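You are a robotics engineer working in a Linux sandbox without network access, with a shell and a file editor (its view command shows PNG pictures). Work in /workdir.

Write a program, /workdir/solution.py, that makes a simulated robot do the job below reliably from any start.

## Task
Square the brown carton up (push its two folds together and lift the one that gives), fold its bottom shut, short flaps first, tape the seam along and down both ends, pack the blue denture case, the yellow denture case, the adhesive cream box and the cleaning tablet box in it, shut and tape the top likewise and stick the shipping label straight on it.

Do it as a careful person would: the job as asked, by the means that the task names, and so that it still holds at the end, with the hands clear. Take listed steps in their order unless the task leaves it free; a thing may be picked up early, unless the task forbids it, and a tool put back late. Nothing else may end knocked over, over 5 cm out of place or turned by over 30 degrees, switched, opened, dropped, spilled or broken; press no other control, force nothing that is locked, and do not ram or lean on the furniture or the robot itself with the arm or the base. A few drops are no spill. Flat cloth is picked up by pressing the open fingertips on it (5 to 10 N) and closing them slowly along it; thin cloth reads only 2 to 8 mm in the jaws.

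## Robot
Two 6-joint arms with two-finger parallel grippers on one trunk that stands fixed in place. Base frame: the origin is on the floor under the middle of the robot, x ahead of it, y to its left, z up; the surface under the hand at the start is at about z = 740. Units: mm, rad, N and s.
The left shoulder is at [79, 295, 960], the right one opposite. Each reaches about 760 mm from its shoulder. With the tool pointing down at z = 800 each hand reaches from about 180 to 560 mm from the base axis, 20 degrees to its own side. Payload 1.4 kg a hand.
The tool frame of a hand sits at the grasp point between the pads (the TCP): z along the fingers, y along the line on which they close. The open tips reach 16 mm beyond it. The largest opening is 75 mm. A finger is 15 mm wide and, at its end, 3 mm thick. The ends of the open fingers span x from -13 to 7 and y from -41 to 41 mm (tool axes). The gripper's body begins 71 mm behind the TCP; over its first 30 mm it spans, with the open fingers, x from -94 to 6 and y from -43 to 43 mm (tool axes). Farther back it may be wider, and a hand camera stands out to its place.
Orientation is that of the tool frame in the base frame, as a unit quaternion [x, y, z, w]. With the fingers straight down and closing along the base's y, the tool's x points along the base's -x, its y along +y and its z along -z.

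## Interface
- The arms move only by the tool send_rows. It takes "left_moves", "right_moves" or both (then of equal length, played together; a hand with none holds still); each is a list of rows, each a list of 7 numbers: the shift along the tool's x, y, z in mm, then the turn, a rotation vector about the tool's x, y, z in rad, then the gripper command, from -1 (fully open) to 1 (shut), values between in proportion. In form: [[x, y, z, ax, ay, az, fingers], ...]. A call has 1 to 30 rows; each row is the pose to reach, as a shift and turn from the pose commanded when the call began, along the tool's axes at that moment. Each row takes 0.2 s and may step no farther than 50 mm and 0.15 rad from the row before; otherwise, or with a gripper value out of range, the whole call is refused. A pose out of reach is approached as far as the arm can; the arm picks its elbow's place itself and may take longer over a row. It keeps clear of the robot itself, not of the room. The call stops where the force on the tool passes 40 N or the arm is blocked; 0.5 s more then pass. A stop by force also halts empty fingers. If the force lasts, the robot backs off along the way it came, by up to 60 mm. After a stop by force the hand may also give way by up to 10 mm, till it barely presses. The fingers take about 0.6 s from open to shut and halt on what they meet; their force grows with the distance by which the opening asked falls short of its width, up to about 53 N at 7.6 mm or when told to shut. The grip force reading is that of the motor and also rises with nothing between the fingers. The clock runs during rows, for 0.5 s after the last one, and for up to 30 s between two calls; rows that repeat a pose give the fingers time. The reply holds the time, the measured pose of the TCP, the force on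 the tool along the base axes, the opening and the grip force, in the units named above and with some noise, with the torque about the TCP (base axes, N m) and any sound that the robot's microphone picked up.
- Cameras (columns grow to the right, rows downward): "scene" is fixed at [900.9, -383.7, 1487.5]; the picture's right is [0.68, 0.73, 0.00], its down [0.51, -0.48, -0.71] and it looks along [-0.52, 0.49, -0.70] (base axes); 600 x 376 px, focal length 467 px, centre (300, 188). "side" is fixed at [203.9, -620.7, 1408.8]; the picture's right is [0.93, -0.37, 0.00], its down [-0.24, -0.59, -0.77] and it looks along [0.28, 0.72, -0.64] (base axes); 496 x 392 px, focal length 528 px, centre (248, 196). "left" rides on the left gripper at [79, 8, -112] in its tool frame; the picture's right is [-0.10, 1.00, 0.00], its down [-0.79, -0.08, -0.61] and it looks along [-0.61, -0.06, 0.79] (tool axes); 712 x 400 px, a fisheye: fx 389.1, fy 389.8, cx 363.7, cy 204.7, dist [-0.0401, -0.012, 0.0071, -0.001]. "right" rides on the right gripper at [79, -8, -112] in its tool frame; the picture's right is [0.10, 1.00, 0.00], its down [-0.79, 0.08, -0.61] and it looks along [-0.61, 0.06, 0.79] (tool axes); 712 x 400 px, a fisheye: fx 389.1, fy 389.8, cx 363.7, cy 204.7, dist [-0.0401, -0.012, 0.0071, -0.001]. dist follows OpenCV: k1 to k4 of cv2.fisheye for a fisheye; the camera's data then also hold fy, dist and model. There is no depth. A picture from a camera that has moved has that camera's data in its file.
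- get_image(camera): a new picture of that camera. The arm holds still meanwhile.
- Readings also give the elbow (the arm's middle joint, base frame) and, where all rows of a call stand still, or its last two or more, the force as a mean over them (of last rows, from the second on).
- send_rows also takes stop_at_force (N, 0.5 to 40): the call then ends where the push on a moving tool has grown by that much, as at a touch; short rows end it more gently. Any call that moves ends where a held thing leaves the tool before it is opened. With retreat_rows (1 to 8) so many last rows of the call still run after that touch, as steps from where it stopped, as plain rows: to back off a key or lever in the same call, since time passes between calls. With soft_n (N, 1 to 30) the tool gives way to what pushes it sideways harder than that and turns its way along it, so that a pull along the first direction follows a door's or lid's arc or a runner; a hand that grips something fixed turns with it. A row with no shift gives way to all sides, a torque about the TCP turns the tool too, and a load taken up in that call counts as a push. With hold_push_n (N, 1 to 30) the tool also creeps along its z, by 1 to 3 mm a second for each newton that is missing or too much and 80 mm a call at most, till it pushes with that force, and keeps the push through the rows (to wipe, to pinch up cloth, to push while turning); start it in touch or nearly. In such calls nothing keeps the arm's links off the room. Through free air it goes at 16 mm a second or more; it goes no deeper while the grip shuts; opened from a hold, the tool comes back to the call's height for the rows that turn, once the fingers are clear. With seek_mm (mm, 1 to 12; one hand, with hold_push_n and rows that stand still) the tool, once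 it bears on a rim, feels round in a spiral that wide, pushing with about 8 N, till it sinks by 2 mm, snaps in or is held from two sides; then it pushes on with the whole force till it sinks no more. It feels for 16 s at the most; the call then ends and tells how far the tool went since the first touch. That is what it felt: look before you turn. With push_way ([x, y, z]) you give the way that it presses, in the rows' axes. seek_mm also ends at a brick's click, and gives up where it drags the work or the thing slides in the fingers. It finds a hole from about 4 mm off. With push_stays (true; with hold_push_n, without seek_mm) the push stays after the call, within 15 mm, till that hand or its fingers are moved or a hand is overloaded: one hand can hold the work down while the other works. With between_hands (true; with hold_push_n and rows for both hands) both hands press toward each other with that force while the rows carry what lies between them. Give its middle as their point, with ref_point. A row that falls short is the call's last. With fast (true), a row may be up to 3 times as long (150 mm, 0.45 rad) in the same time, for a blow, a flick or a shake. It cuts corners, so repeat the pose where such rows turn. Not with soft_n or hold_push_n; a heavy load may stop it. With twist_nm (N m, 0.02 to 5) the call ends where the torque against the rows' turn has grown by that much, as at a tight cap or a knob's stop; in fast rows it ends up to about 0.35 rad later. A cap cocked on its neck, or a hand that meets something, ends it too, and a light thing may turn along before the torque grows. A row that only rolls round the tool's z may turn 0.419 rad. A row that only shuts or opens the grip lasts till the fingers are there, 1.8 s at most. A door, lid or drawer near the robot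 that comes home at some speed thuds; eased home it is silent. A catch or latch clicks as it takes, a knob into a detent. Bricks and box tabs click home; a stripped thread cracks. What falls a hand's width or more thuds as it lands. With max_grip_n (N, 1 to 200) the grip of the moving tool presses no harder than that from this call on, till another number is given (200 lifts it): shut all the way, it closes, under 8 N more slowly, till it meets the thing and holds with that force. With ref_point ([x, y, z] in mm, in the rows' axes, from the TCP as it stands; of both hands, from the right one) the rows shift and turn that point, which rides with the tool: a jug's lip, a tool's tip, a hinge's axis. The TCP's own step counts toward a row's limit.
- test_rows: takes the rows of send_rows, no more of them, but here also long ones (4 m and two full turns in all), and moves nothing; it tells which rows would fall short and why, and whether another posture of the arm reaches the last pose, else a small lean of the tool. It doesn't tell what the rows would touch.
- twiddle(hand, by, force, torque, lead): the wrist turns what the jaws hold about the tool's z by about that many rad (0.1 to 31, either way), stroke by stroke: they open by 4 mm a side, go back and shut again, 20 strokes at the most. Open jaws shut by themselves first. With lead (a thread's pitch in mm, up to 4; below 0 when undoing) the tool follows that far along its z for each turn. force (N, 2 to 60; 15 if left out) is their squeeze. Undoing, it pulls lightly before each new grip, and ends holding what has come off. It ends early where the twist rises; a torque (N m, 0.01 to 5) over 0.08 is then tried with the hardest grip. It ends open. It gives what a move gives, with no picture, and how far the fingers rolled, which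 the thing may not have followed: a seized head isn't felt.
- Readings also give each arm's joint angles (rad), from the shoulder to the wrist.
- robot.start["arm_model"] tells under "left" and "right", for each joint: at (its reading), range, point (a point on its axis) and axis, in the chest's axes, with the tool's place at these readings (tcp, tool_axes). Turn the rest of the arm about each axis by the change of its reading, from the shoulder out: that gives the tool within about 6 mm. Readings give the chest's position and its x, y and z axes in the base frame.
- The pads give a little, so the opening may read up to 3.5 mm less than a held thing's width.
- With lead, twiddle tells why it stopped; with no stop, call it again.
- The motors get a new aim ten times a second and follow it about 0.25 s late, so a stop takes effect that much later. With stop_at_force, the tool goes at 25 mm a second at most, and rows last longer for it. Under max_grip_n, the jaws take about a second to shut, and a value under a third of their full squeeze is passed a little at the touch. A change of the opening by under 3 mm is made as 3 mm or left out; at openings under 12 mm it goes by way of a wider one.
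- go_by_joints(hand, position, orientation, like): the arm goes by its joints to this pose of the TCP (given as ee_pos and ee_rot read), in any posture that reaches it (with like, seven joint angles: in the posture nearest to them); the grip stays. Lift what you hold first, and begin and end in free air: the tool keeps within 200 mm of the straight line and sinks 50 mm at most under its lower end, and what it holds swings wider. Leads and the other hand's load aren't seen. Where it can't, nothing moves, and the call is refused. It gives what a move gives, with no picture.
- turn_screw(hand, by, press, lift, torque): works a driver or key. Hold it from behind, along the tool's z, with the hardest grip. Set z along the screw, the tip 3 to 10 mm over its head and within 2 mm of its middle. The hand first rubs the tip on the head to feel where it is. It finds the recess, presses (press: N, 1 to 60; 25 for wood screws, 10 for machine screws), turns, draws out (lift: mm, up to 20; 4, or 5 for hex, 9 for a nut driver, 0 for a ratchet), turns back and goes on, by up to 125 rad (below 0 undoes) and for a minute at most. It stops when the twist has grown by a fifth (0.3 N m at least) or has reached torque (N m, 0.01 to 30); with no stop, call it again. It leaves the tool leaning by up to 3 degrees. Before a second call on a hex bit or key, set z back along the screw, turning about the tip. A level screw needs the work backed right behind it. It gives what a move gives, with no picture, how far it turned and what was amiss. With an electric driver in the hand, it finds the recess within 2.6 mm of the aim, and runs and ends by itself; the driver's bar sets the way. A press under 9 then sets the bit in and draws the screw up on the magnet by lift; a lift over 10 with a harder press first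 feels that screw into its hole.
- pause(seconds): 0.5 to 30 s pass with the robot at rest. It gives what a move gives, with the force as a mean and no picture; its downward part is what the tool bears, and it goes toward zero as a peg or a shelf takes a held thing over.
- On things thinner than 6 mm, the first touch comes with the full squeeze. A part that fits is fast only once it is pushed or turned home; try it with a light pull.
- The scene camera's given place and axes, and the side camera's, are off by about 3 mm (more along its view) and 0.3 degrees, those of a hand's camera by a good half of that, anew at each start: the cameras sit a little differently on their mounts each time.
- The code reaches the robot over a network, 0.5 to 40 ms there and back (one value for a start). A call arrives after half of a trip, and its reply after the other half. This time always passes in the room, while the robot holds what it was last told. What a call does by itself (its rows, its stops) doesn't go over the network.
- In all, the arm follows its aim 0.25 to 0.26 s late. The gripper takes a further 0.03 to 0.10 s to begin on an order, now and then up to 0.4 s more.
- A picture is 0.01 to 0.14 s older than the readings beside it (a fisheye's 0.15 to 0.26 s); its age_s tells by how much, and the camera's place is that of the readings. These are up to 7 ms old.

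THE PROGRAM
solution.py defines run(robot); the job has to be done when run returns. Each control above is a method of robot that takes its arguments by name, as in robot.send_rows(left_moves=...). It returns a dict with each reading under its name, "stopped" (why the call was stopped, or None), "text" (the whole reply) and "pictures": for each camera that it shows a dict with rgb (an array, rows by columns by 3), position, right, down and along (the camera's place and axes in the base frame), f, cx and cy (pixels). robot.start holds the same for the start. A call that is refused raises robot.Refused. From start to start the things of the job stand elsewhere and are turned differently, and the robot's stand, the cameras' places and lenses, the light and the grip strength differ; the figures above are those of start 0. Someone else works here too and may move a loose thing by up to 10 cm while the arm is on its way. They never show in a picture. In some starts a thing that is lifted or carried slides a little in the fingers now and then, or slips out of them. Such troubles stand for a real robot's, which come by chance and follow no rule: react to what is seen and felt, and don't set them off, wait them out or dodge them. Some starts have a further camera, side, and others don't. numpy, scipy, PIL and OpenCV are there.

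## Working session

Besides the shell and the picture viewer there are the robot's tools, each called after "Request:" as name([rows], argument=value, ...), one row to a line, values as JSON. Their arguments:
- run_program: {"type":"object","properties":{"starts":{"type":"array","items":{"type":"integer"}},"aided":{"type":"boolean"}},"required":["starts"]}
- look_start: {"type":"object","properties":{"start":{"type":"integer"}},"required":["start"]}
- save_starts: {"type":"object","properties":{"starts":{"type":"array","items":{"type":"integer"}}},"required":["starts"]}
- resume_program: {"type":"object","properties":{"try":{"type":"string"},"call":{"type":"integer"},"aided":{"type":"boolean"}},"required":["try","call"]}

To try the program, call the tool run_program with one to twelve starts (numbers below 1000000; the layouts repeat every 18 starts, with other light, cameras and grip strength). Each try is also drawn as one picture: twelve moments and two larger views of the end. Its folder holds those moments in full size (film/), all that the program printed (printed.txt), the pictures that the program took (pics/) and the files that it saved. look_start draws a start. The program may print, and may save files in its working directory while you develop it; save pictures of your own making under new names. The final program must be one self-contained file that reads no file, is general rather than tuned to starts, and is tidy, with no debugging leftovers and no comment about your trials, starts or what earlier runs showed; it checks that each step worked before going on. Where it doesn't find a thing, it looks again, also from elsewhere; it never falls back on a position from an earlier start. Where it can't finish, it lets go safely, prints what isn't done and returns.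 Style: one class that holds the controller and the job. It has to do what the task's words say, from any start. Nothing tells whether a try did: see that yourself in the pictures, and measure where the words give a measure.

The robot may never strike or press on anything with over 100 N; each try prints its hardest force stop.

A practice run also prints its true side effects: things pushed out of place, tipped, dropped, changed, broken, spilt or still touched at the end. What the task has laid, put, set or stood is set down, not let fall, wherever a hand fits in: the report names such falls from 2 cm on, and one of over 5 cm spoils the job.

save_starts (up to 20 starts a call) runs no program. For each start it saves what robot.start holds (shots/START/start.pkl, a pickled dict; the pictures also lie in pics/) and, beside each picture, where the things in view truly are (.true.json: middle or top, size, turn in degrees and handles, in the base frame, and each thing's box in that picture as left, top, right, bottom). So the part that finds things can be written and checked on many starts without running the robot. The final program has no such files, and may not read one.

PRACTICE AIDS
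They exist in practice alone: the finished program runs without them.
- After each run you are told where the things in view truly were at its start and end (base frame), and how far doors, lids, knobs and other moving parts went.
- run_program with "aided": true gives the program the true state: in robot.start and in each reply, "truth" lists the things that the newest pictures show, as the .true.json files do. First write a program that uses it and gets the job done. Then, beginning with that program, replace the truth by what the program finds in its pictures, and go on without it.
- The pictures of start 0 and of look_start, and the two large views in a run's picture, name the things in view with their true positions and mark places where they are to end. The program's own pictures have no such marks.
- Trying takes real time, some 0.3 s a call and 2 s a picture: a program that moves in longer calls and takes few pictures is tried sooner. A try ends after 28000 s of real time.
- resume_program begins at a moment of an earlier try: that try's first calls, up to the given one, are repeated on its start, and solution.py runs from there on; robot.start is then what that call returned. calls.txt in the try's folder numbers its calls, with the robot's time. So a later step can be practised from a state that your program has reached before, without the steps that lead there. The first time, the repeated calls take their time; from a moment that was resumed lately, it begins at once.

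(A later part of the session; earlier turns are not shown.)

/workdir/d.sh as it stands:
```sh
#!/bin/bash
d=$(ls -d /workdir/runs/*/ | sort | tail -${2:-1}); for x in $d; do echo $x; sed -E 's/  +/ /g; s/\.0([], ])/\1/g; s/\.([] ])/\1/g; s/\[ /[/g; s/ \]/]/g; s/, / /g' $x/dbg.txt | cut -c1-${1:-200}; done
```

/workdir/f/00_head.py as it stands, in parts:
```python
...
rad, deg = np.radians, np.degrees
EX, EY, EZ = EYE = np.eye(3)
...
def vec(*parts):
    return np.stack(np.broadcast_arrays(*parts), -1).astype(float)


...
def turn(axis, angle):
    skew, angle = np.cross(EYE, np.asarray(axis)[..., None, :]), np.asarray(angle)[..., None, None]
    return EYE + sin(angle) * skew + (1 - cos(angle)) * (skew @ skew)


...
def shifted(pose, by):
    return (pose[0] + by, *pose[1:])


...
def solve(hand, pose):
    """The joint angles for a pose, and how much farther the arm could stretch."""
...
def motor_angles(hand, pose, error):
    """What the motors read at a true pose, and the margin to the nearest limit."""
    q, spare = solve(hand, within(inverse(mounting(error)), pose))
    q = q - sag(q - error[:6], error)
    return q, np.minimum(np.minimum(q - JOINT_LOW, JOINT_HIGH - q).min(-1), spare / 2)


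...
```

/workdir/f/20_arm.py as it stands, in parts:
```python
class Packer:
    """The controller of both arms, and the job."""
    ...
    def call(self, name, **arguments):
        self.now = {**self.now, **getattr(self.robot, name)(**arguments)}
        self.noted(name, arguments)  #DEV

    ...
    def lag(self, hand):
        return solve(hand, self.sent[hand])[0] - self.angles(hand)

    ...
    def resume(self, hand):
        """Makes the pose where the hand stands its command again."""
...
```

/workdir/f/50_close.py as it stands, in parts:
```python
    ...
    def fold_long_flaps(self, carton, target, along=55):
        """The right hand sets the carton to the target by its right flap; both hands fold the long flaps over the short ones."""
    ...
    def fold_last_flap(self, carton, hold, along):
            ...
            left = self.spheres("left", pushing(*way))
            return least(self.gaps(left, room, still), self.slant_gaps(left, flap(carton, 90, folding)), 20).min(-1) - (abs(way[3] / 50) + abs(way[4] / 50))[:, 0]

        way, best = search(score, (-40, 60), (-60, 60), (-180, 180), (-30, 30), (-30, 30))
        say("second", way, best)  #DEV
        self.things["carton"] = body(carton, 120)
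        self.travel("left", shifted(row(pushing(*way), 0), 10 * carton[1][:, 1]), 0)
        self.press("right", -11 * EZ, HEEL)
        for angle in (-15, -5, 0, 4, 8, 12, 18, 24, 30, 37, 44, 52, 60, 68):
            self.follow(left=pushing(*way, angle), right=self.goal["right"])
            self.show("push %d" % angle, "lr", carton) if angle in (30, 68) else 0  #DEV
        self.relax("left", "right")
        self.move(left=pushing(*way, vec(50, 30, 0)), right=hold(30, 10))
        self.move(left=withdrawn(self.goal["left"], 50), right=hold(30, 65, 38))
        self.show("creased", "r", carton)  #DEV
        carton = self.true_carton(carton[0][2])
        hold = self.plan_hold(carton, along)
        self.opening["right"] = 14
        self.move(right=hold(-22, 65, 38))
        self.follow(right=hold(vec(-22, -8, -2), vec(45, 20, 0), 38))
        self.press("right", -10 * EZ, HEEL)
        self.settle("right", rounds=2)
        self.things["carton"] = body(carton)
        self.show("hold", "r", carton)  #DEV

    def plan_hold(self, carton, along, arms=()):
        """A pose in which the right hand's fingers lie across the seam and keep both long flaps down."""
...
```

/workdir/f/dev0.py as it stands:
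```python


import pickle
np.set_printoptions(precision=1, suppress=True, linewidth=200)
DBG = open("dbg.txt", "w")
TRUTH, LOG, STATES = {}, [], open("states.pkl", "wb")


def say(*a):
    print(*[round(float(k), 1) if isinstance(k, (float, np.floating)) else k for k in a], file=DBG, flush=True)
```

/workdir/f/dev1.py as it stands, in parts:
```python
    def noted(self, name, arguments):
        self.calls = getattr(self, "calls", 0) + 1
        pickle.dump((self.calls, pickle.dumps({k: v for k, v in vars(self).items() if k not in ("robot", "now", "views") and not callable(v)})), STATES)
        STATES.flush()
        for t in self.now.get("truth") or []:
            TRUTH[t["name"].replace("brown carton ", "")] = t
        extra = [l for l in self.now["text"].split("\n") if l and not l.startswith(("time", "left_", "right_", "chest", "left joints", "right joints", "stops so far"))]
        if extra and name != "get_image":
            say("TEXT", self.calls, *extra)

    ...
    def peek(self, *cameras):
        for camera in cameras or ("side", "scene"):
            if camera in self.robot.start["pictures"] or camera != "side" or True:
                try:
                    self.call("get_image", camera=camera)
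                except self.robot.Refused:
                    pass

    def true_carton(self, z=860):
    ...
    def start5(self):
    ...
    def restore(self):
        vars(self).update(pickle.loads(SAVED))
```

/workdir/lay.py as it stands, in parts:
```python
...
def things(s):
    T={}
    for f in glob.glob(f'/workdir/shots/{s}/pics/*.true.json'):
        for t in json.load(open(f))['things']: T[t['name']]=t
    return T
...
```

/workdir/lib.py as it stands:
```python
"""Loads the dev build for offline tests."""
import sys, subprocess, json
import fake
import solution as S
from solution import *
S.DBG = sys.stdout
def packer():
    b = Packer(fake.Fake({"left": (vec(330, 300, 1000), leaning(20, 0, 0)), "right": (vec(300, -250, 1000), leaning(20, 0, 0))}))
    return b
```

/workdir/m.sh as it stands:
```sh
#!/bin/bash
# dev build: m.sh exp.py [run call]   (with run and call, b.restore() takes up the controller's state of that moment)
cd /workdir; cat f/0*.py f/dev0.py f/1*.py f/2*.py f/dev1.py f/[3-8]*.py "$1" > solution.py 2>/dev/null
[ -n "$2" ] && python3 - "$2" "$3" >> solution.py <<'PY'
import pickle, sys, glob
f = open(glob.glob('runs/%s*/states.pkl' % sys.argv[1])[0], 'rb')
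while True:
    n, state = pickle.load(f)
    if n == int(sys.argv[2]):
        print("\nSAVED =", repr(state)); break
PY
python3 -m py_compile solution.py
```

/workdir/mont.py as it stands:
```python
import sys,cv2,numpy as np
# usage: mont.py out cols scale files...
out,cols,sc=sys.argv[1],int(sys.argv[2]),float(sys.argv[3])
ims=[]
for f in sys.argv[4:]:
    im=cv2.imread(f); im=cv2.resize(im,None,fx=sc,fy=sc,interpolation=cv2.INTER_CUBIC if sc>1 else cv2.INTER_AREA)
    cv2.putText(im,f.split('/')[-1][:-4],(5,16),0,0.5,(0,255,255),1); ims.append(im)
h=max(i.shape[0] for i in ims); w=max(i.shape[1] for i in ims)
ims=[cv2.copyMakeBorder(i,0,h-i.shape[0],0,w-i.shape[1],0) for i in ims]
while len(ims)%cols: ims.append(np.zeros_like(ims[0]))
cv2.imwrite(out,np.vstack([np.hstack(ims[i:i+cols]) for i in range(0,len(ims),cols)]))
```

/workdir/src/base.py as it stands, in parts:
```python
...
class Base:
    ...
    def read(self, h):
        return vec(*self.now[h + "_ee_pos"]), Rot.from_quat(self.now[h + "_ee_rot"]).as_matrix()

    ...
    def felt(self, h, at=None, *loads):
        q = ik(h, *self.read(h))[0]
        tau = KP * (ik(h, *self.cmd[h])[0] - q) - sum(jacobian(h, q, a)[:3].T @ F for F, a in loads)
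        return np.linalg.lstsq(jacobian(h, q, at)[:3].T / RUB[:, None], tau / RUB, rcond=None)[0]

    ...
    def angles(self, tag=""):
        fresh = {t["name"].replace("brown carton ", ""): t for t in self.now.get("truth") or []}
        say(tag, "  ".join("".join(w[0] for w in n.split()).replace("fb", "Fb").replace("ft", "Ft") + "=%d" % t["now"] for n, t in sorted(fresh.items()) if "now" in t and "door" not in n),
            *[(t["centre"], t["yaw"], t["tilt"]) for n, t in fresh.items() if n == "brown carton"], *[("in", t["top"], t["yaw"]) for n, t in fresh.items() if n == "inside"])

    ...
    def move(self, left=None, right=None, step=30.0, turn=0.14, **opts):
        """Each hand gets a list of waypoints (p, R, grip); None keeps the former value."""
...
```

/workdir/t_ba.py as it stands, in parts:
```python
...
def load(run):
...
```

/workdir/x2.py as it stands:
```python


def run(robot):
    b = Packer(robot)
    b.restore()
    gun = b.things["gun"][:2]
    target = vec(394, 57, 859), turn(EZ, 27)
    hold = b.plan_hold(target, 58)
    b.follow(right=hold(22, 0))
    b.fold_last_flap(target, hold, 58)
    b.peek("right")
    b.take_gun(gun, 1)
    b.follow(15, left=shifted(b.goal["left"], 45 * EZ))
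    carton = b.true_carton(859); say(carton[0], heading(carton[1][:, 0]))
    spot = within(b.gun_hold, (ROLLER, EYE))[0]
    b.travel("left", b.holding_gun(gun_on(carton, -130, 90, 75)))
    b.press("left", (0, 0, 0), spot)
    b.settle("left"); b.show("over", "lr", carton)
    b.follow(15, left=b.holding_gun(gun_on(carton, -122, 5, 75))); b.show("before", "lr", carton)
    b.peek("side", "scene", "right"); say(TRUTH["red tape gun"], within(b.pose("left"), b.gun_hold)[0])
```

Request:
resume_program(try="043_start5", call=197, aided=true)

```text
start 5: the program ran to its end; ended at 377 s after 70 calls; force stops 0; side effects: pk carton back bottom is still touched; pk gun is still touched; picture: runs/047_start5/film.png
truly, at the start (base frame, mm): blue denture case middle [568.0, 219.0, 758.0], turned -82.0 degrees; brown carton inside top [348.0, 178.0, 813.0], turned -86.0 degrees; yellow denture case middle [569.0, 84.0, 758.0], turned 11.0 degrees; adhesive cream box middle [366.0, -171.0, 752.0], turned 144.0 degrees; cleaning tablet box middle [573.0, -31.0, 757.0], turned -102.0 degrees; shipping label middle [530.0, -160.0, 815.0], turned -86.0 degrees; brown carton left bottom flap middle [308.0, 200.0, 748.0], turned to 0.0 degrees (shut 90.0, open 0.0); brown carton left wall middle [388.0, 206.0, 748.0], turned to 2.0 degrees (shut 90.0, open 0.0); brown carton front bottom flap middle [306.0, 175.0, 742.0], turned to 0.0 degrees (shut 90.0, open 0.0); brown carton left top flap middle [468.0, 211.0, 748.0], turned to 0.0 degrees (shut 90.0, open 0.0); brown carton front top flap middle [474.0, 187.0, 742.0], turned to 0.0 degrees (shut 90.0, open 0.0); brown carton back bottom flap middle [316.0, 35.0, 751.0], turned to 0.0 degrees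 (shut 90.0, open 0.0); brown carton back wall middle [400.0, 41.0, 751.0], turned to 178.0 degrees (shut 90.0, open 0.0); red tape gun middle [418.0, 395.0, 769.0], turned 9.0 degrees; brown carton right bottom flap middle [322.0, 10.0, 744.0], turned to -0.0 degrees (shut 90.0, open 0.0); brown carton right wall middle [402.0, 16.0, 744.0], turned to 2.0 degrees (shut 90.0, open 0.0)
truly, at the end (base frame, mm): brown carton middle [340.0, 120.0, 859.0], turned -147.0 degrees; blue denture case middle [568.0, 218.0, 758.0], turned -82.0 degrees; brown carton inside top [379.0, 60.0, 901.0], turned -147.0 degrees; yellow denture case middle [569.0, 84.0, 758.0], turned 11.0 degrees; adhesive cream box middle [366.0, -171.0, 752.0], turned 144.0 degrees; cleaning tablet box middle [573.0, -31.0, 757.0], turned -102.0 degrees; shipping label middle [530.0, -160.0, 815.0], turned -86.0 degrees; brown carton left bottom flap middle [428.0, 92.0, 903.0], turned to 90.0 degrees (shut 90.0, open 0.0); brown carton back bottom flap middle [395.0, 27.0, 906.0], turned to 90.4 degrees (shut 90.0, open 0.0); red tape gun middle [266.0, -16.0, 1016.0], turned -147.0 degrees; brown carton left wall middle [459.0, 111.0, 858.0], turned to 88.1 degrees (shut 90.0, open 0.0); brown carton front bottom flap middle [351.0, 104.0, 937.0], turned to 31.5 degrees (shut 90.0, open 0.0); brown carton back wall middle [414.0, -3.0, 858.0], turned to 91.9 degrees (shut 90.0, open 0.0); brown carton right bottom flap middle [327.0, 25.0, 903.0], turned to 90.0 degrees (shut 90.0, open 0.0); brown carton left top flap middle [459.0, 111.0, 779.0], turned to 0.0 degrees (shut 90.0, open 0.0); brown carton back top flap middle [411.0, 3.0, 775.0], turned to 10.0 degrees (shut 90.0, open 0.0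)
truly, parts that move: brown carton left bottom flap turns from 90 (shut) to 0 (open) degrees: 0 at the start, 0 to 96.6 on the way, 90 at the end; brown carton left wall turns from 90 (shut) to 0 (open) degrees: 2 at the start, 2 to 90.1 on the way, 88.1 at the end; brown carton front bottom flap turns from 90 (shut) to 0 (open) degrees: 0 at the start, -1.3 to 65.8 on the way, 31.5 at the end; brown carton left top flap turns from 90 (shut) to 0 (open) degrees: 0 at the start, 0 to 0 on the way, 0 at the end; brown carton front top flap turns from 90 (shut) to 0 (open) degrees: 0 at the start, 0 to 2.6 on the way, 2.6 at the end; brown carton back bottom flap turns from 90 (shut) to 0 (open) degrees: 0 at the start, 0 to 90.8 on the way, 90.4 at the end; brown carton back wall turns from 90 (shut) to 0 (open) degrees: 178 at the start, 89.9 to 178 on the way, 91.9 at the end; brown carton right bottom flap turns from 90 (shut) to 0 (open) degrees: -0 at the start, -0 to 96.3 on the way, 90 at the end
```

```bash
cd /workdir && ./d.sh 230 | tail -13; python3 mont.py v/m.png 2 1.0 $(ls -t runs/047_start5/pics/*.png | sort | tail -3 | grep -v scene)
```

```text
hold [-9] 22.0
second [-3.7 -53 -93.1 0 -0] 20.0
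213 push 30 bbf=90 btf=11 Fbf=23 lbf=90 lw=90 rbf=90 [399 49 900] -152 t90 |l [59.5 42.6 102.3] e [1.5 -0 0.8] 0.4 F [0.2 -3.5 -0.7] |r [58.3 -11.8 41.9] e [0.3 -3.8 -4.1] 0.5 F [2.2 2.7 -15.3]
221 push 68 bbf=90 btf=9 Fbf=65 lbf=90 lw=90 rbf=90 [398 51 901] -152 t90 |l [59.8 14.4 75.4] e [1.8 -1.1 2.2] 0.8 F [-2.1 -2.2 -2.1] |r [57.7 -8.1 42.1] e [-0.3 -0.1 -3.9] 0.3 F [1.8 4.5 -16]
223 creased bbf=77 btf=2 Fbf=31 lbf=88 lw=90 rbf=88 [395 45 901] -154 t90 |r [53.8 -11.5 65.5] e [-4.9 0.6 -48.6] 6.7 F [-1.1 -3.2 8]
hold [-7.5] 22.5
238 hold bbf=90 btf=9 Fbf=31 lbf=90 lw=87 rbf=90 [380 61 901] -147 t90 |r [55.2 14.4 44.4] e [-2.8 -1.6 -1.6] 0.8 F [0.8 -2.7 -9.4]
gun width 21.9
[377.6 59.5 859] 33.0
travel left -17 [17 40 57 55 48 52 32]
258 over bbf=90 btf=10 Fbf=31 lbf=90 lw=88 rbf=90 [379 60 901] -147 t90 |l [-130.1 -3.7 91.9] e [-0.1 -3.7 1.9] 0.8 F [0.9 2.5 -0.9] |r [63.5 -14.9 44.3] e [-2.7 -2.1 -1.7] 0.9 F [0.5 -2.5 -9.5]
264 before bbf=90 btf=10 Fbf=31 lbf=90 lw=88 rbf=90 [379 60 901] -147 t90 |l [-124.4 0.3 6] e [-2.4 0.3 1] 0.3 F [0.8 4 1.5] |r [63.5 -14.9 44.3] e [-2.7 -2.1 -1.7] 0.9 F [0.5 -2.5 -9.5]
{'name': 'red tape gun' 'centre': [266 -16 1016] 'size': [307 125 58] 'yaw': -147 'tilt': 90 'foot_top_z': [851 1180] 'handles': [[300 7 1102]]} [266.2 -12.8 1014.4]
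```

View /workdir/v/m.png

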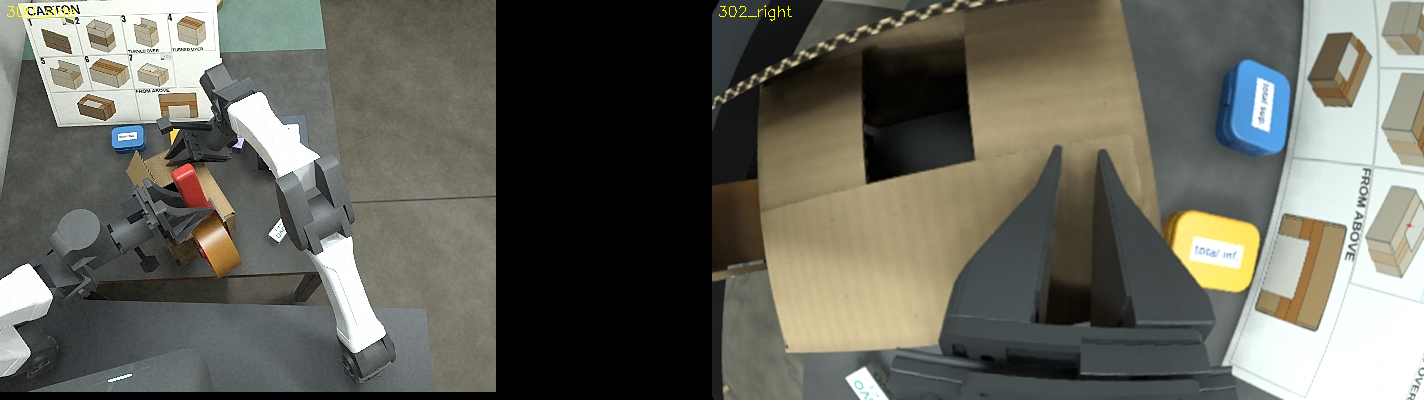

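```bash
cd /workdir && ls runs/047_start5/pics/*.png; python3 - <<'EOF'
import glob, cv2, numpy as np
f = sorted(glob.glob('runs/047_start5/pics/*.png'))
a, b = cv2.imread(f[0]), cv2.imread(f[1])
cv2.imwrite('v/m.png', np.hstack([cv2.resize(a[30:290, 0:330], None, fx=2.2, fy=2.2, interpolation=cv2.INTER_CUBIC), cv2.resize(b[20:280, 150:480], None, fx=2.2, fy=2.2, interpolation=cv2.INTER_CUBIC)]))
EOF
sed -n '219,228p' runs/047_start5/calls.txt
```

```text
runs/047_start5/pics/258_side.png
runs/047_start5/pics/259_scene.png
runs/047_start5/pics/273_right.png
runs/047_start5/pics/288_side.png
runs/047_start5/pics/289_scene.png
runs/047_start5/pics/300_side.png
runs/047_start5/pics/301_scene.png
runs/047_start5/pics/302_right.png
219 328.6 s send_rows
220 329.3 s send_rows
221 330.0 s send_rows
222 331.9 s send_rows
223 333.3 s send_rows
224 333.3 s get_image
225 333.3 s get_image
226 334.4 s send_rows
227 335.2 s send_rows
228 335.9 s send_rows
```

View /workdir/v/m.png

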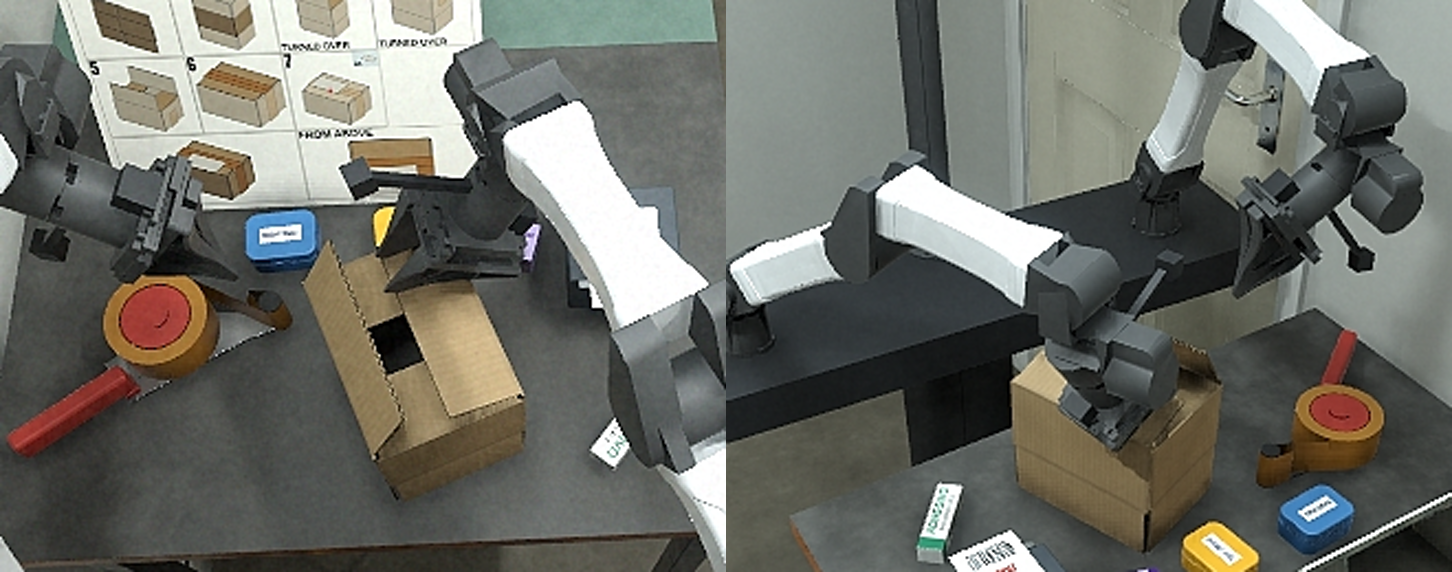

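```bash
cd /workdir && cat >> lib.py <<'EOF'
def states(run):
    import glob, pickle
    f, out = open(glob.glob('runs/%s*/states.pkl' % run)[0], 'rb'), {}
    try:
        while True:
            n, s = pickle.load(f); out[n] = pickle.loads(s)
    except EOFError:
        return out
EOF
python3 - <<'EOF'
from lib import *
S_ = states('047')
for n in (198, 213, 221, 222, 223, 226, 227, 228, 230, 232, 234, 238):
    s = S_[n]
    q, spare = solve('right', s['sent']['right'])
    print(n, q, round(spare), motor_angles('right', s['goal']['right'], s['error']['right'])[0], s['bias']['right'])
EOF
cat runs/047_start5/pics/273_right.json; sed -i 's/pickle.dumps({k: v for k, v in vars(self).items() if k not in ("robot", "now", "views") and not callable(v)})/pickle.dumps({"was": {k: v for k, v in self.now.items() if k not in ("pictures", "text")}, **{k: v for k, v in vars(self).items() if k not in ("robot", "now", "views", "was") and not callable(v)}})/' f/dev1.py
```

```text
198 [ 27.8  51.9  65.6  54.   51.6 103.2] 52 [ 27.8  50.3  63.5  53.6  45.7 103.5] [-0.1 -0.7  0.  -1.5 -0.6 -0. ]
213 [ 29.3  54.   66.4  54.1  58.5 102.8] 53 [ 28.3  50.3  64.   53.1  45.7 103.4] [ 0.8  0.2 -0.4 -1.6  3.7 -0.2]
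221 [ 30.3  55.3  66.   55.2  57.6 104.2] 53 [ 28.3  50.3  64.   53.1  45.7 103.4] [ 1.9  1.6 -0.7 -0.5  2.8  1.2]
222 [ 27.1  49.6  61.6  56.6  45.1 101.8] 44 [ 27.3  50.1  62.   56.2  45.5 102.1] [0. 0. 0. 0. 0. 0.]
223 [ 29.   52.3  41.8  75.6  52.9 103. ] 15 [ 28.8  51.8  42.2  75.2  52.5 102.6] [0. 0. 0. 0. 0. 0.]
226 [ 33.6  49.5  45.8  70.2  53.6 108.1] 20 [ 33.4  50.   45.4  70.5  53.2 107.8] [0. 0. 0. 0. 0. 0.]
227 [ 33.6  49.2  48.   68.3  53.6 108.1] 23 [ 33.4  49.7  47.6  68.7  53.2 107.8] [0. 0. 0. 0. 0. 0.]
228 [ 33.2  44.6  51.2  65.   50.7 108. ] 27 [ 33.5  49.4  49.6  67.   53.2 107.8] [-0.4 -4.3  1.3 -1.6 -2.9 -0.2]
230 [ 32.1  44.3  53.9  62.2  49.4 106.4] 31 [ 33.1  49.1  53.   64.1  53.1 107.3] [-0.8 -4.3  0.5 -1.5 -4.  -0.6]
232 [ 31.1  44.3  57.2  59.6  49.7 106. ] 37 [ 32.3  49.1  55.9  61.8  53.  106.3] [-1.  -4.3  0.9 -1.8 -3.2 -0. ]
234 [ 30.5  45.   59.7  57.3  50.4 105.3] 41 [ 31.6  49.3  58.5  59.5  52.9 105.6] [-1.  -4.3  0.8 -1.8 -2.3  0.1]
238 [ 29.8  49.9  64.1  58.6  62.6 105.1] 49 [ 31.2  49.7  60.8  57.2  52.8 105. ] [-1.2 -3.9  0.7 -1.2  2.3  0.5]
{"position": [426.0, 67.8, 1059.6], "right": [0.9135, 0.393, 0.1049], "down": [0.3965, -0.918, -0.0141], "along": [0.0907, 0.0545, -0.9944], "f": 389.1, "cx": 363.7, "cy": 204.7, "fy": 389.8, "dist": [-0.0401, -0.012, 0.0071, -0.001], "model": "fisheye", "age_s": 0.182}
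```

```bash
cd /workdir && cat > x3.py <<'EOF'


def run(robot):
    b = Packer(robot)
    b.restore()
    target = vec(394, 57, 859), turn(EZ, 27)
    hold = b.plan_hold(target, 58)
    def log(tag):
        say(b.calls, tag, b.now["time"], "q", deg(b.now["right_joint angles"]), "ik", b.angles("right"), "lag", b.lag("right"), "Fr", b.now["right_contact_force"], "felt", b.felt("right"), "L", b.lag("left"))
    log("start")
    say(b.now["text"])
    b.move(right=hold(30, 65, 38)); log("up")
    say(b.now["text"])
    b.call("pause", seconds=2); log("pause")
    b.move(right=hold(30, 65, 38)); log("again")
    b.move(right=shifted(hold(30, 65, 38), vec(-60, -60, 60))); log("nearer")
    b.move(right=shifted(hold(30, 65, 38), vec(-60, -60, 30))); log("down")
    b.resume("right"); log("resumed")
EOF
./m.sh x3.py 047 222
```

```text
(no output)
```

Request:
resume_program(try="047_start5", call=222, aided=true)

```text
start 5: the program ran to its end; ended at 340 s after 6 calls; force stops 0; side effects: none; picture: runs/048_start5/film.png
truly, at the start (base frame, mm): blue denture case middle [568.0, 219.0, 758.0], turned -82.0 degrees; brown carton inside top [348.0, 178.0, 813.0], turned -86.0 degrees; yellow denture case middle [569.0, 84.0, 758.0], turned 11.0 degrees; adhesive cream box middle [366.0, -171.0, 752.0], turned 144.0 degrees; cleaning tablet box middle [573.0, -31.0, 757.0], turned -102.0 degrees; shipping label middle [530.0, -160.0, 815.0], turned -86.0 degrees; brown carton left bottom flap middle [308.0, 200.0, 748.0], turned to 0.0 degrees (shut 90.0, open 0.0); brown carton left wall middle [388.0, 206.0, 748.0], turned to 2.0 degrees (shut 90.0, open 0.0); brown carton front bottom flap middle [306.0, 175.0, 742.0], turned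 to 0.0 degrees (shut 90.0, open 0.0); brown carton left top flap middle [468.0, 211.0, 748.0], turned to 0.0 degrees (shut 90.0, open 0.0); brown carton front top flap middle [474.0, 187.0, 742.0], turned to 0.0 degrees (shut 90.0, open 0.0); brown carton back bottom flap middle [316.0, 35.0, 751.0], turned to 0.0 degrees (shut 90.0, open 0.0); brown carton back wall middle [400.0, 41.0, 751.0], turned to 178.0 degrees (shut 90.0, open 0.0); red tape gun middle [418.0, 395.0, 769.0], turned 9.0 degrees; brown carton right bottom flap middle [322.0, 10.0, 744.0], turned to -0.0 degrees (shut 90.0, open 0.0); brown carton right wall middle [402.0, 16.0, 744.0], turned to 2.0 degrees (shut 90.0, open 0.0)
truly, at the end (base frame, mm): brown carton middle [338.0, 99.0, 859.0], turned -155.0 degrees; blue denture case middle [568.0, 218.0, 758.0], turned -82.0 degrees; brown carton inside top [369.0, 34.0, 901.0], turned -155.0 degrees; yellow denture case middle [569.0, 84.0, 758.0], turned 11.0 degrees; adhesive cream box middle [366.0, -171.0, 752.0], turned 144.0 degrees; cleaning tablet box middle [573.0, -31.0, 757.0], turned -102.0 degrees; shipping label middle [530.0, -160.0, 815.0], turned -86.0 degrees; brown carton back bottom flap middle [384.0, -7.0, 929.0], turned to 52.8 degrees (shut 90.0, open 0.0); brown carton left bottom flap middle [422.0, 60.0, 905.0], turned to 87.0 degrees (shut 90.0, open 0.0); brown carton front bottom flap middle [346.0, 82.0, 938.0], turned to 31.5 degrees (shut 90.0, open 0.0); brown carton right bottom flap middle [312.0, 6.0, 904.0], turned to 88.2 degrees (shut 90.0, open 0.0); brown carton back wall middle [396.0, -33.0, 859.0], turned to 91.7 degrees (shut 90.0, open 0.0); brown carton left wall middle [454.0, 75.0, 859.0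], turned to 88.3 degrees (shut 90.0, open 0.0); brown carton right wall middle [279.0, -9.0, 859.0], turned to 88.3 degrees (shut 90.0, open 0.0); brown carton back top flap middle [396.0, -32.0, 775.0], turned to 1.3 degrees (shut 90.0, open 0.0); brown carton left top flap middle [454.0, 75.0, 779.0], turned to 0.0 degrees (shut 90.0, open 0.0)
truly, parts that move: brown carton left bottom flap turns from 90 (shut) to 0 (open) degrees: 0 at the start, 0 to 96.6 on the way, 87 at the end; brown carton left wall turns from 90 (shut) to 0 (open) degrees: 2 at the start, 2 to 90.1 on the way, 88.3 at the end; brown carton front bottom flap turns from 90 (shut) to 0 (open) degrees: 0 at the start, -1.3 to 65.8 on the way, 31.5 at the end; brown carton left top flap turns from 90 (shut) to 0 (open) degrees: 0 at the start, 0 to 0 on the way, 0 at the end; brown carton front top flap turns from 90 (shut) to 0 (open) degrees: 0 at the start, -1 to 2.6 on the way, -1 at the end; brown carton back bottom flap turns from 90 (shut) to 0 (open) degrees: 0 at the start, 0 to 90.8 on the way, 52.8 at the end; brown carton back wall turns from 90 (shut) to 0 (open) degrees: 178 at the start, 89.9 to 178 on the way, 91.7 at the end; brown carton right bottom flap turns from 90 (shut) to 0 (open) degrees: -0 at the start, -0 to 96.3 on the way, 88.2 at the end
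```

```bash
cd /workdir && ./d.sh 260 | grep -v -e '^left_' -e '^chest' -e opening -e grip_force -e elbow
```

```text
/workdir/runs/048_start5/
hold [-9] 22.0
222 start 331.9 q [27.9 51.2 0 62.1 54.9 45.7 102.4] ik [27.9 51.2 62.1 55 45.7 102.3] lag [-0.8 -1.6 -0.5 1.6 -0.6 -0.5] Fr [-2 0.5 4.1] felt [-0.3 -2.3 1.1] L [-0.3 -1.7 -0.6 0.6 0 0.5]
time: 331.9
right_ee_pos: [448.1 71.8 926.2]
right_ee_rot: [0.526 0.757 0.244 -0.3]
right_contact_force: [-2 0.5 4.1]
right_torque: [0.08 -0.07 -0.07]
right_joint angles: [0.487 0.894 0 1.084 0.958 0.798 1.787]
left joints allow a turn about the tool's z of: [0.349 -3.84]
right joints allow a turn about the tool's z of: [0.175 -1.222]
223 up 333.5 q [29.7 55.8 0 42.4 76.2 56.5 103.7] ik [29.7 55.7 42.5 76.1 56.4 103.7] lag [-0.7 -3.4 -0.7 -0.5 -3.5 -0.7] Fr [-8.5 -4.7 0.3] felt [0.8 -2.7 8] L [-0.3 -1.7 -0.5 0.6 0 0.5]
time: 333.5
right_ee_pos: [447.3 67.4 946.1]
right_ee_rot: [0.564 0.772 0.158 -0.246]
right_contact_force: [-8.5 -4.7 0.3]
right_torque: [0.09 -0.01 -0.03]
right_joint angles: [0.518 0.974 0 0.74 1.33 0.986 1.81]
right joints allow a turn about the tool's z of: [0.175 -0.349]
224 pause 336 q [29.7 55.8 0 42.2 76.3 56.4 103.7] ik [29.7 55.9 42 76.5 56.5 103.7] lag [-0.7 -3.7 -0.2 -0.9 -3.5 -0.7] Fr [-6 -3 0.8] felt [1 -2.6 8] L [-0.3 -1.7 -0.5 0.6 0 0.5]
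225 again 336.7 q [29.7 55.8 0 42.2 76.3 56.4 103.7] ik [29.7 55.9 42 76.5 56.5 103.7] lag [-0.7 -3.7 -0.2 -0.9 -3.5 -0.7] Fr [-5.5 -3.1 0.6] felt [1 -2.6 8] L [-0.3 -1.7 -0.5 0.6 0 0.5]
226 nearer 338.6 q [27.6 34.8 0 65.2 77.7 56.9 101.3] ik [27.7 34.8 65.3 77.7 57 101.5] lag [-2.5 -6.1 1.7 -1.2 -5.2 -3.5] Fr [5.8 2.8 1] felt [2.7 -6.1 12.2] L [-0.3 -1.7 -0.5 0.6 0 0.5]
227 down 339.8 q [27.2 34 0 73.5 70.9 57 101] ik [27.2 34.1 73.4 71 57 100.9] lag [-1.9 -6 1.4 -2.5 -5.1 -2.8] Fr [5.4 2.7 1.3] felt [2.5 -4.6 11] L [-0.3 -1.7 -0.5 0.6 0 0.5]
228 resumed 340.5 q [27.2 34 0 73.7 70.8 56.9 101] ik [27.2 34 73.7 70.9 56.9 100.9] lag [-0 0.1 -0.3 0.1 0.1 -0] Fr [0.6 0.7 0.1] felt [-0.4 0.1 -0.7] L [-0.3 -1.7 -0.5 0.6 0 0.5]
```

```bash
cd /workdir && sed -n '24,50p' runs/048_start5/dbg.txt | cut -c1-200; python3 - <<'EOF'
from lib import *
S_ = states('047'); T = states('048')
b = packer()
for n, s in ((222, S_[222]), (223, T[223]), (226, T[226]), (227, T[227])):
    print(n, s['sent']['right'][0], Rotation.from_matrix(s['sent']['right'][1]).as_quat().round(3).tolist(), np.linalg.det(s['sent']['right'][1]), s.get('was', {}).get('right_ee_pos'), s.get('was', {}).get('right_ee_rot'))
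EOF
```

```text
223 up 333.5 q [ 29.7  55.8   0.   42.4  76.2  56.5 103.7] ik [ 29.7  55.7  42.5  76.1  56.4 103.7] lag [-0.7 -3.4 -0.7 -0.5 -3.5 -0.7] Fr [-8.5, -4.7, 0.3] felt [ 0.8 -2.7  8. ] L [-0.3 -1.7 -0.5  0.
time: 333.5
left_ee_pos: [411.6, 155.8, 969.0]
left_ee_rot: [0.664, 0.597, -0.319, 0.318]
left_contact_force: [3.7, 0.4, 0.9]
left_torque: [0.07, -0.02, -0.01]
left_opening: 0.0
left_grip_force: 36.5
left_joint angles: [0.103, 0.318, 0.0, 1.627, 1.133, 0.637, -1.543]
left_elbow: [161.8, 290.1, 1211.0]
right_ee_pos: [447.3, 67.4, 946.1]
right_ee_rot: [0.564, 0.772, 0.158, -0.246]
right_contact_force: [-8.5, -4.7, 0.3]
right_torque: [0.09, -0.01, -0.03]
right_opening: 35.5
right_grip_force: 0.0
right_joint angles: [0.518, 0.974, 0.0, 0.74, 1.33, 0.986, 1.81]
right_elbow: [267.0, -182.1, 1108.9]
right joints allow a turn about the tool's z of: [0.175, -0.349]
chest position: [-0.0, -0.2, 960.0]
chest axes: [[1.0, 0.0, 0.0], [0.0, 1.0, 0.0], [0.0, 0.0, 1.0]]
224 pause 336.0 q [ 29.7  55.8   0.   42.2  76.3  56.4 103.7] ik [ 29.7  55.9  42.   76.5  56.5 103.7] lag [-0.7 -3.7 -0.2 -0.9 -3.5 -0.7] Fr [-6.0, -3.0, 0.8] felt [ 1.  -2.6  8. ] L [-0.3 -1.7 -0.5 
225 again 336.7 q [ 29.7  55.8   0.   42.2  76.3  56.4 103.7] ik [ 29.7  55.9  42.   76.5  56.5 103.7] lag [-0.7 -3.7 -0.2 -0.9 -3.5 -0.7] Fr [-5.5, -3.1, 0.6] felt [ 1.  -2.6  8. ] L [-0.3 -1.7 -0.5 
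226 nearer 338.6 q [ 27.6  34.8   0.   65.2  77.7  56.9 101.3] ik [ 27.7  34.8  65.3  77.7  57.  101.5] lag [-2.5 -6.1  1.7 -1.2 -5.2 -3.5] Fr [5.8, 2.8, 1.0] felt [ 2.7 -6.1 12.2] L [-0.3 -1.7 -0.5  
227 down 339.8 q [ 27.2  34.    0.   73.5  70.9  57.  101. ] ik [ 27.2  34.1  73.4  71.   57.  100.9] lag [-1.9 -6.   1.4 -2.5 -5.1 -2.8] Fr [5.4, 2.7, 1.3] felt [ 2.5 -4.6 11. ] L [-0.3 -1.7 -0.5  0.
228 resumed 340.5 q [ 27.2  34.    0.   73.7  70.8  56.9 101. ] ik [ 27.2  34.   73.7  70.9  56.9 100.9] lag [-0.   0.1 -0.3  0.1  0.1 -0. ] Fr [0.6, 0.7, 0.1] felt [-0.4  0.1 -0.7] L [-0.3 -1.7 -0.5 
222 [450.3  66.2 942.6] [0.525, 0.756, 0.253, -0.3] 1.0000000000000002 None None
223 [449.7  69.3 988.1] [0.545, 0.772, 0.208, -0.254] 1.0000000000000002 [447.3, 67.4, 946.1] [0.564, 0.772, 0.158, -0.246]
226 [ 387.9    5.6 1051.8] [0.542, 0.772, 0.212, -0.256] 0.9999999999999999 [389.6, 15.8, 1003.6] [0.571, 0.77, 0.139, -0.248]
227 [ 389.6    7.  1022.2] [0.54, 0.773, 0.217, -0.253] 1.0 [387.2, 10.8, 973.0] [0.572, 0.769, 0.136, -0.25]
```

```bash
cd /workdir
sed -i 's/hold(-22, 65, 38)/hold(-32, 75, 38)/; s/hold(30, 65, 38)/hold(30, 75, 38)/; s/vec(-22, -8, -2), vec(45, 20, 0)/vec(-32, -8, -2), vec(50, 20, 0)/; s/52, 60, 68):/52, 60, 66, 72):/; s/(30, 68)/(30, 72)/' f/50_close.py
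python3 - <<'EOF'
s = open('x2.py').read()
i, j = s.index("    b.restore()"), s.index('    b.peek("right")')
s = s[:i] + '''    b.calls = 108; b.start5()
    gun = vec(427, 356, 769), turn(EZ, -51)
    b.things["gun"] = (*gun, vec(153, 62, 29))
    target = vec(385, 45, 859), turn(EZ, 27)
    b.fold_long_flaps(b.true_carton(859), target)
''' + s[j:]
open('x2.py','w').write(s)
EOF
./m.sh x2.py && python3 fake.py 359 91 92 859
```

```text
hold [-5.9] 23.0
long [ 62.6 -73.8 -28.4  -0.3  18.2] 2.7
second [ 19.3 -53.1 -81.6  -0.   -0. ] 20.0
hold [-30.] -169.8
gun width 20.0
[359.  91. 859.] 92.0
travel left -20 [ 17.  34.  61.  84. 102.  11. -58.]
{'name': 'red tape gun', 'centre': [418.0, 395.0, 769.0], 'size': [307.0, 125.0, 58.0], 'yaw': 9.0, 'tilt': 0, 'foot_top_z': [740.0, 798.0], 'handles': [[329.0, 364.0, 769.0]], 'box': [392, 171, 470, 244]} [ 363.8  -39.5 1013.1]
8 s
```

Request:
resume_program(try="039_start5", call=108, aided=true)

```text
start 5: the program ran to its end; ended at 373 s after 151 calls; force stops 0; side effects: pk carton front bottom is still touched; pk gun is still touched; pk carton back bottom is still touched; picture: runs/049_start5/film.png
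truly, at the start (base frame, mm): blue denture case middle [568.0, 219.0, 758.0], turned -82.0 degrees; brown carton inside top [348.0, 178.0, 813.0], turned -86.0 degrees; yellow denture case middle [569.0, 84.0, 758.0], turned 11.0 degrees; adhesive cream box middle [366.0, -171.0, 752.0], turned 144.0 degrees; cleaning tablet box middle [573.0, -31.0, 757.0], turned -102.0 degrees; shipping label middle [530.0, -160.0, 815.0], turned -86.0 degrees; brown carton left bottom flap middle [308.0, 200.0, 748.0], turned to 0.0 degrees (shut 90.0, open 0.0); brown carton left wall middle [388.0, 206.0, 748.0], turned to 2.0 degrees (shut 90.0, open 0.0); brown carton front bottom flap middle [306.0, 175.0, 742.0], turned to 0.0 degrees (shut 90.0, open 0.0); brown carton left top flap middle [468.0, 211.0, 748.0], turned to 0.0 degrees (shut 90.0, open 0.0); brown carton front top flap middle [474.0, 187.0, 742.0], turned to 0.0 degrees (shut 90.0, open 0.0); brown carton back bottom flap middle [316.0, 35.0, 751.0], turned to 0.0 degrees (shut 90.0, open 0.0); brown carton back wall middle [400.0, 41.0, 751.0], turned to 178.0 degrees (shut 90.0, open 0.0); red tape gun middle [418.0, 395.0, 769.0], turned 9.0 degrees; brown carton right bottom flap middle [322.0, 10.0, 744.0], turned to -0.0 degrees (shut 90.0, open 0.0); brown carton right wall middle [402.0, 16.0, 744.0], turned to 2.0 degrees (shut 90.0, open 0.0)
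truly, at the end (base frame, mm): brown carton middle [352.0, 83.0, 859.0], turned -147.0 degrees; blue denture case middle [568.0, 218.0, 758.0], turned -82.0 degrees; brown carton inside top [391.0, 21.0, 899.0], turned -147.0 degrees; yellow denture case middle [569.0, 84.0, 758.0], turned 11.0 degrees; adhesive cream box middle [366.0, -171.0, 752.0], turned 144.0 degrees; cleaning tablet box middle [573.0, -31.0, 757.0], turned -102.0 degrees; shipping label middle [530.0, -160.0, 815.0], turned -86.0 degrees; brown carton left bottom flap middle [439.0, 54.0, 901.0], turned to 90.0 degrees (shut 90.0, open 0.0); brown carton front bottom flap middle [372.0, 52.0, 906.0], turned to 90.3 degrees (shut 90.0, open 0.0); red tape gun middle [276.0, -54.0, 1014.0], turned -147.0 degrees; brown carton back bottom flap middle [405.0, -13.0, 907.0], turned to 84.8 degrees (shut 90.0, open 0.0); brown carton left wall middle [470.0, 72.0, 857.0], turned to 87.3 degrees (shut 90.0, open 0.0); brown carton right bottom flap middle [338.0, -15.0, 901.0], turned to 90.0 degrees (shut 90.0, open 0.0); brown carton back wall middle [424.0, -42.0, 855.0], turned to 92.7 degrees (shut 90.0, open 0.0); brown carton left top flap middle [469.0, 74.0, 777.0], turned to 0.0 degrees (shut 90.0, open 0.0); brown carton right wall middle [306.0, -32.0, 857.0], turned to 87.3 degrees (shut 90.0, open 0.0)
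truly, parts that move: brown carton left bottom flap turns from 90 (shut) to 0 (open) degrees: 0 at the start, 0 to 100.5 on the way, 90 at the end; brown carton left wall turns from 90 (shut) to 0 (open) degrees: 2 at the start, 2 to 91.7 on the way, 87.3 at the end; brown carton front bottom flap turns from 90 (shut) to 0 (open) degrees: 0 at the start, -1.5 to 90.3 on the way, 90.3 at the end; brown carton left top flap turns from 90 (shut) to 0 (open) degrees: 0 at the start, 0 to 0 on the way, 0 at the end; brown carton front top flap turns from 90 (shut) to 0 (open) degrees: 0 at the start, -5.7 to 6.4 on the way, -5.7 at the end; brown carton back bottom flap turns from 90 (shut) to 0 (open) degrees: 0 at the start, -5.8 to 90.6 on the way, 84.8 at the end; brown carton back wall turns from 90 (shut) to 0 (open) degrees: 178 at the start, 88.3 to 178 on the way, 92.7 at the end; brown carton right bottom flap turns from 90 (shut) to 0 (open) degrees: -0 at the start, -0 to 100.2 on the way, 90 at the end
```

```bash
cd /workdir && ./d.sh 230; python3 mont.py v/m.png 2 1.0 $(ls -t runs/049_start5/pics/*.png | sort | tail -3 | grep -v scene)
```

```text
/workdir/runs/049_start5/
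hold [-5.9] 23.0
long [62.6 -73.8 -28.4 -0.3 18.2] 2.7
120 gripped lbf=81 rbf=74 [355 90 901] -88 t90 |r [-59.3 -68.5 91.1] e [0.3 1.5 -1.6] 0.5 F [-0.4 -0.1 -0]
135 set lbf=81 rbf=74 [377 44 902] -153 t90 |r [-59.4 -71.2 92.1] e [0.1 -1.2 -0.5] 0.5 F [0.8 -0.1 -0.8]
146 shorts lbf=99 lw=91 rbf=98 [378 43 902] -154 t90 |l [-0.3 19.2 41] e [-0.3 1 -3] 0.4 F [-0.2 -1 -0.5]
164 roll bbf=53 Ftf=-2 lbf=99 lw=90 rbf=99 [378 49 904] -153 t88 |r [-58.8 -29.7 77] e [0.8 2.8 4.7] 1.4 F [-0.6 -0.6 -1.1]
172 released bbf=26 lbf=96 lw=89 rbf=96 [378 47 901] -155 t90 |l [-0 12.8 42.7] e [-0 -5.4 -1.3] 1 F [-0.4 0.5 0.4]
189 pressed bbf=90 btf=11 lbf=90 lw=87 rbf=90 [385 33 900] -147 t90 |r [56.3 -9.5 47.3] e [1.3 0.5 0.3] 0.7 F [-0.6 -3.6 -6.5]
second [19.3 -53.1 -81.6 -0 -0] 20.0
203 push 30 bbf=90 btf=18 Fbf=14 lbf=90 lw=87 rbf=90 [392 23 900] -146 t92 |l [55.4 44 102.2] e [0.4 1.4 0.7] 0.4 F [0.5 -5.5 -2] |r [57 -18.7 45.7] e [2 -8.7 -1.3] 1.8 F [0.6 1.5 -11.8]
211 push 72 bbf=90 btf=14 Fbf=69 lbf=90 lw=87 rbf=90 [388 27 900] -147 t91 |l [54 12.8 71] e [-1 -1 1.6] 0.3 F [0.5 -4.9 -2.9] |r [54.3 -9.2 46.8] e [-0.7 0.8 -0.2] 0.3 F [-1.3 5.7 -12.4]
213 creased bbf=52 btf=7 Fbf=33 lbf=88 lw=87 rbf=88 [383 32 901] -148 t90 |r [54.5 -13.5 124.6] e [-0.9 -1.4 0.6] 0.3 F [-0.3 -0.2 0.2]
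hold [-10.5] 21.5
230 hold bbf=84 Fbf=90 Ftf=-5 lbf=90 lw=87 rbf=90 [391 22 899] -147 t91 |r [54.3 13 46.2] e [-0.7 -3 0.2] 1.1 F [-0.3 -2.4 -12.6]
gun width 21.9
[388.2 20.2 859] 33.0
travel left -21 [17 48 60 85 66 47 34]
250 over bbf=84 Fbf=90 lbf=90 lw=87 rbf=90 [391 21 899] -147 t91 |l [-130.6 -3 92.1] e [-0.6 -3 2.1] 0.8 F [0 3.4 0.3] |r [53.7 24 46.3] e [-0.3 -3.9 0.3] 1 F [-0.2 -2.1 -13]
256 before bbf=84 Fbf=90 lbf=90 lw=87 rbf=90 [391 21 899] -147 t91 |l [-121.9 -0.1 4.8] e [0.1 -0.1 -0.2] 0.2 F [-0.3 -0.9 -2.1] |r [53.7 24 46.3] e [-0.3 -3.9 0.3] 1 F [-0.2 -2.1 -13]
{'name': 'red tape gun' 'centre': [276 -54 1014] 'size': [307 125 58] 'yaw': -147 'tilt': 90 'foot_top_z': [850 1179] 'handles': [[311 -31 1100]]} [279.2 -50.8 1013.2]
```

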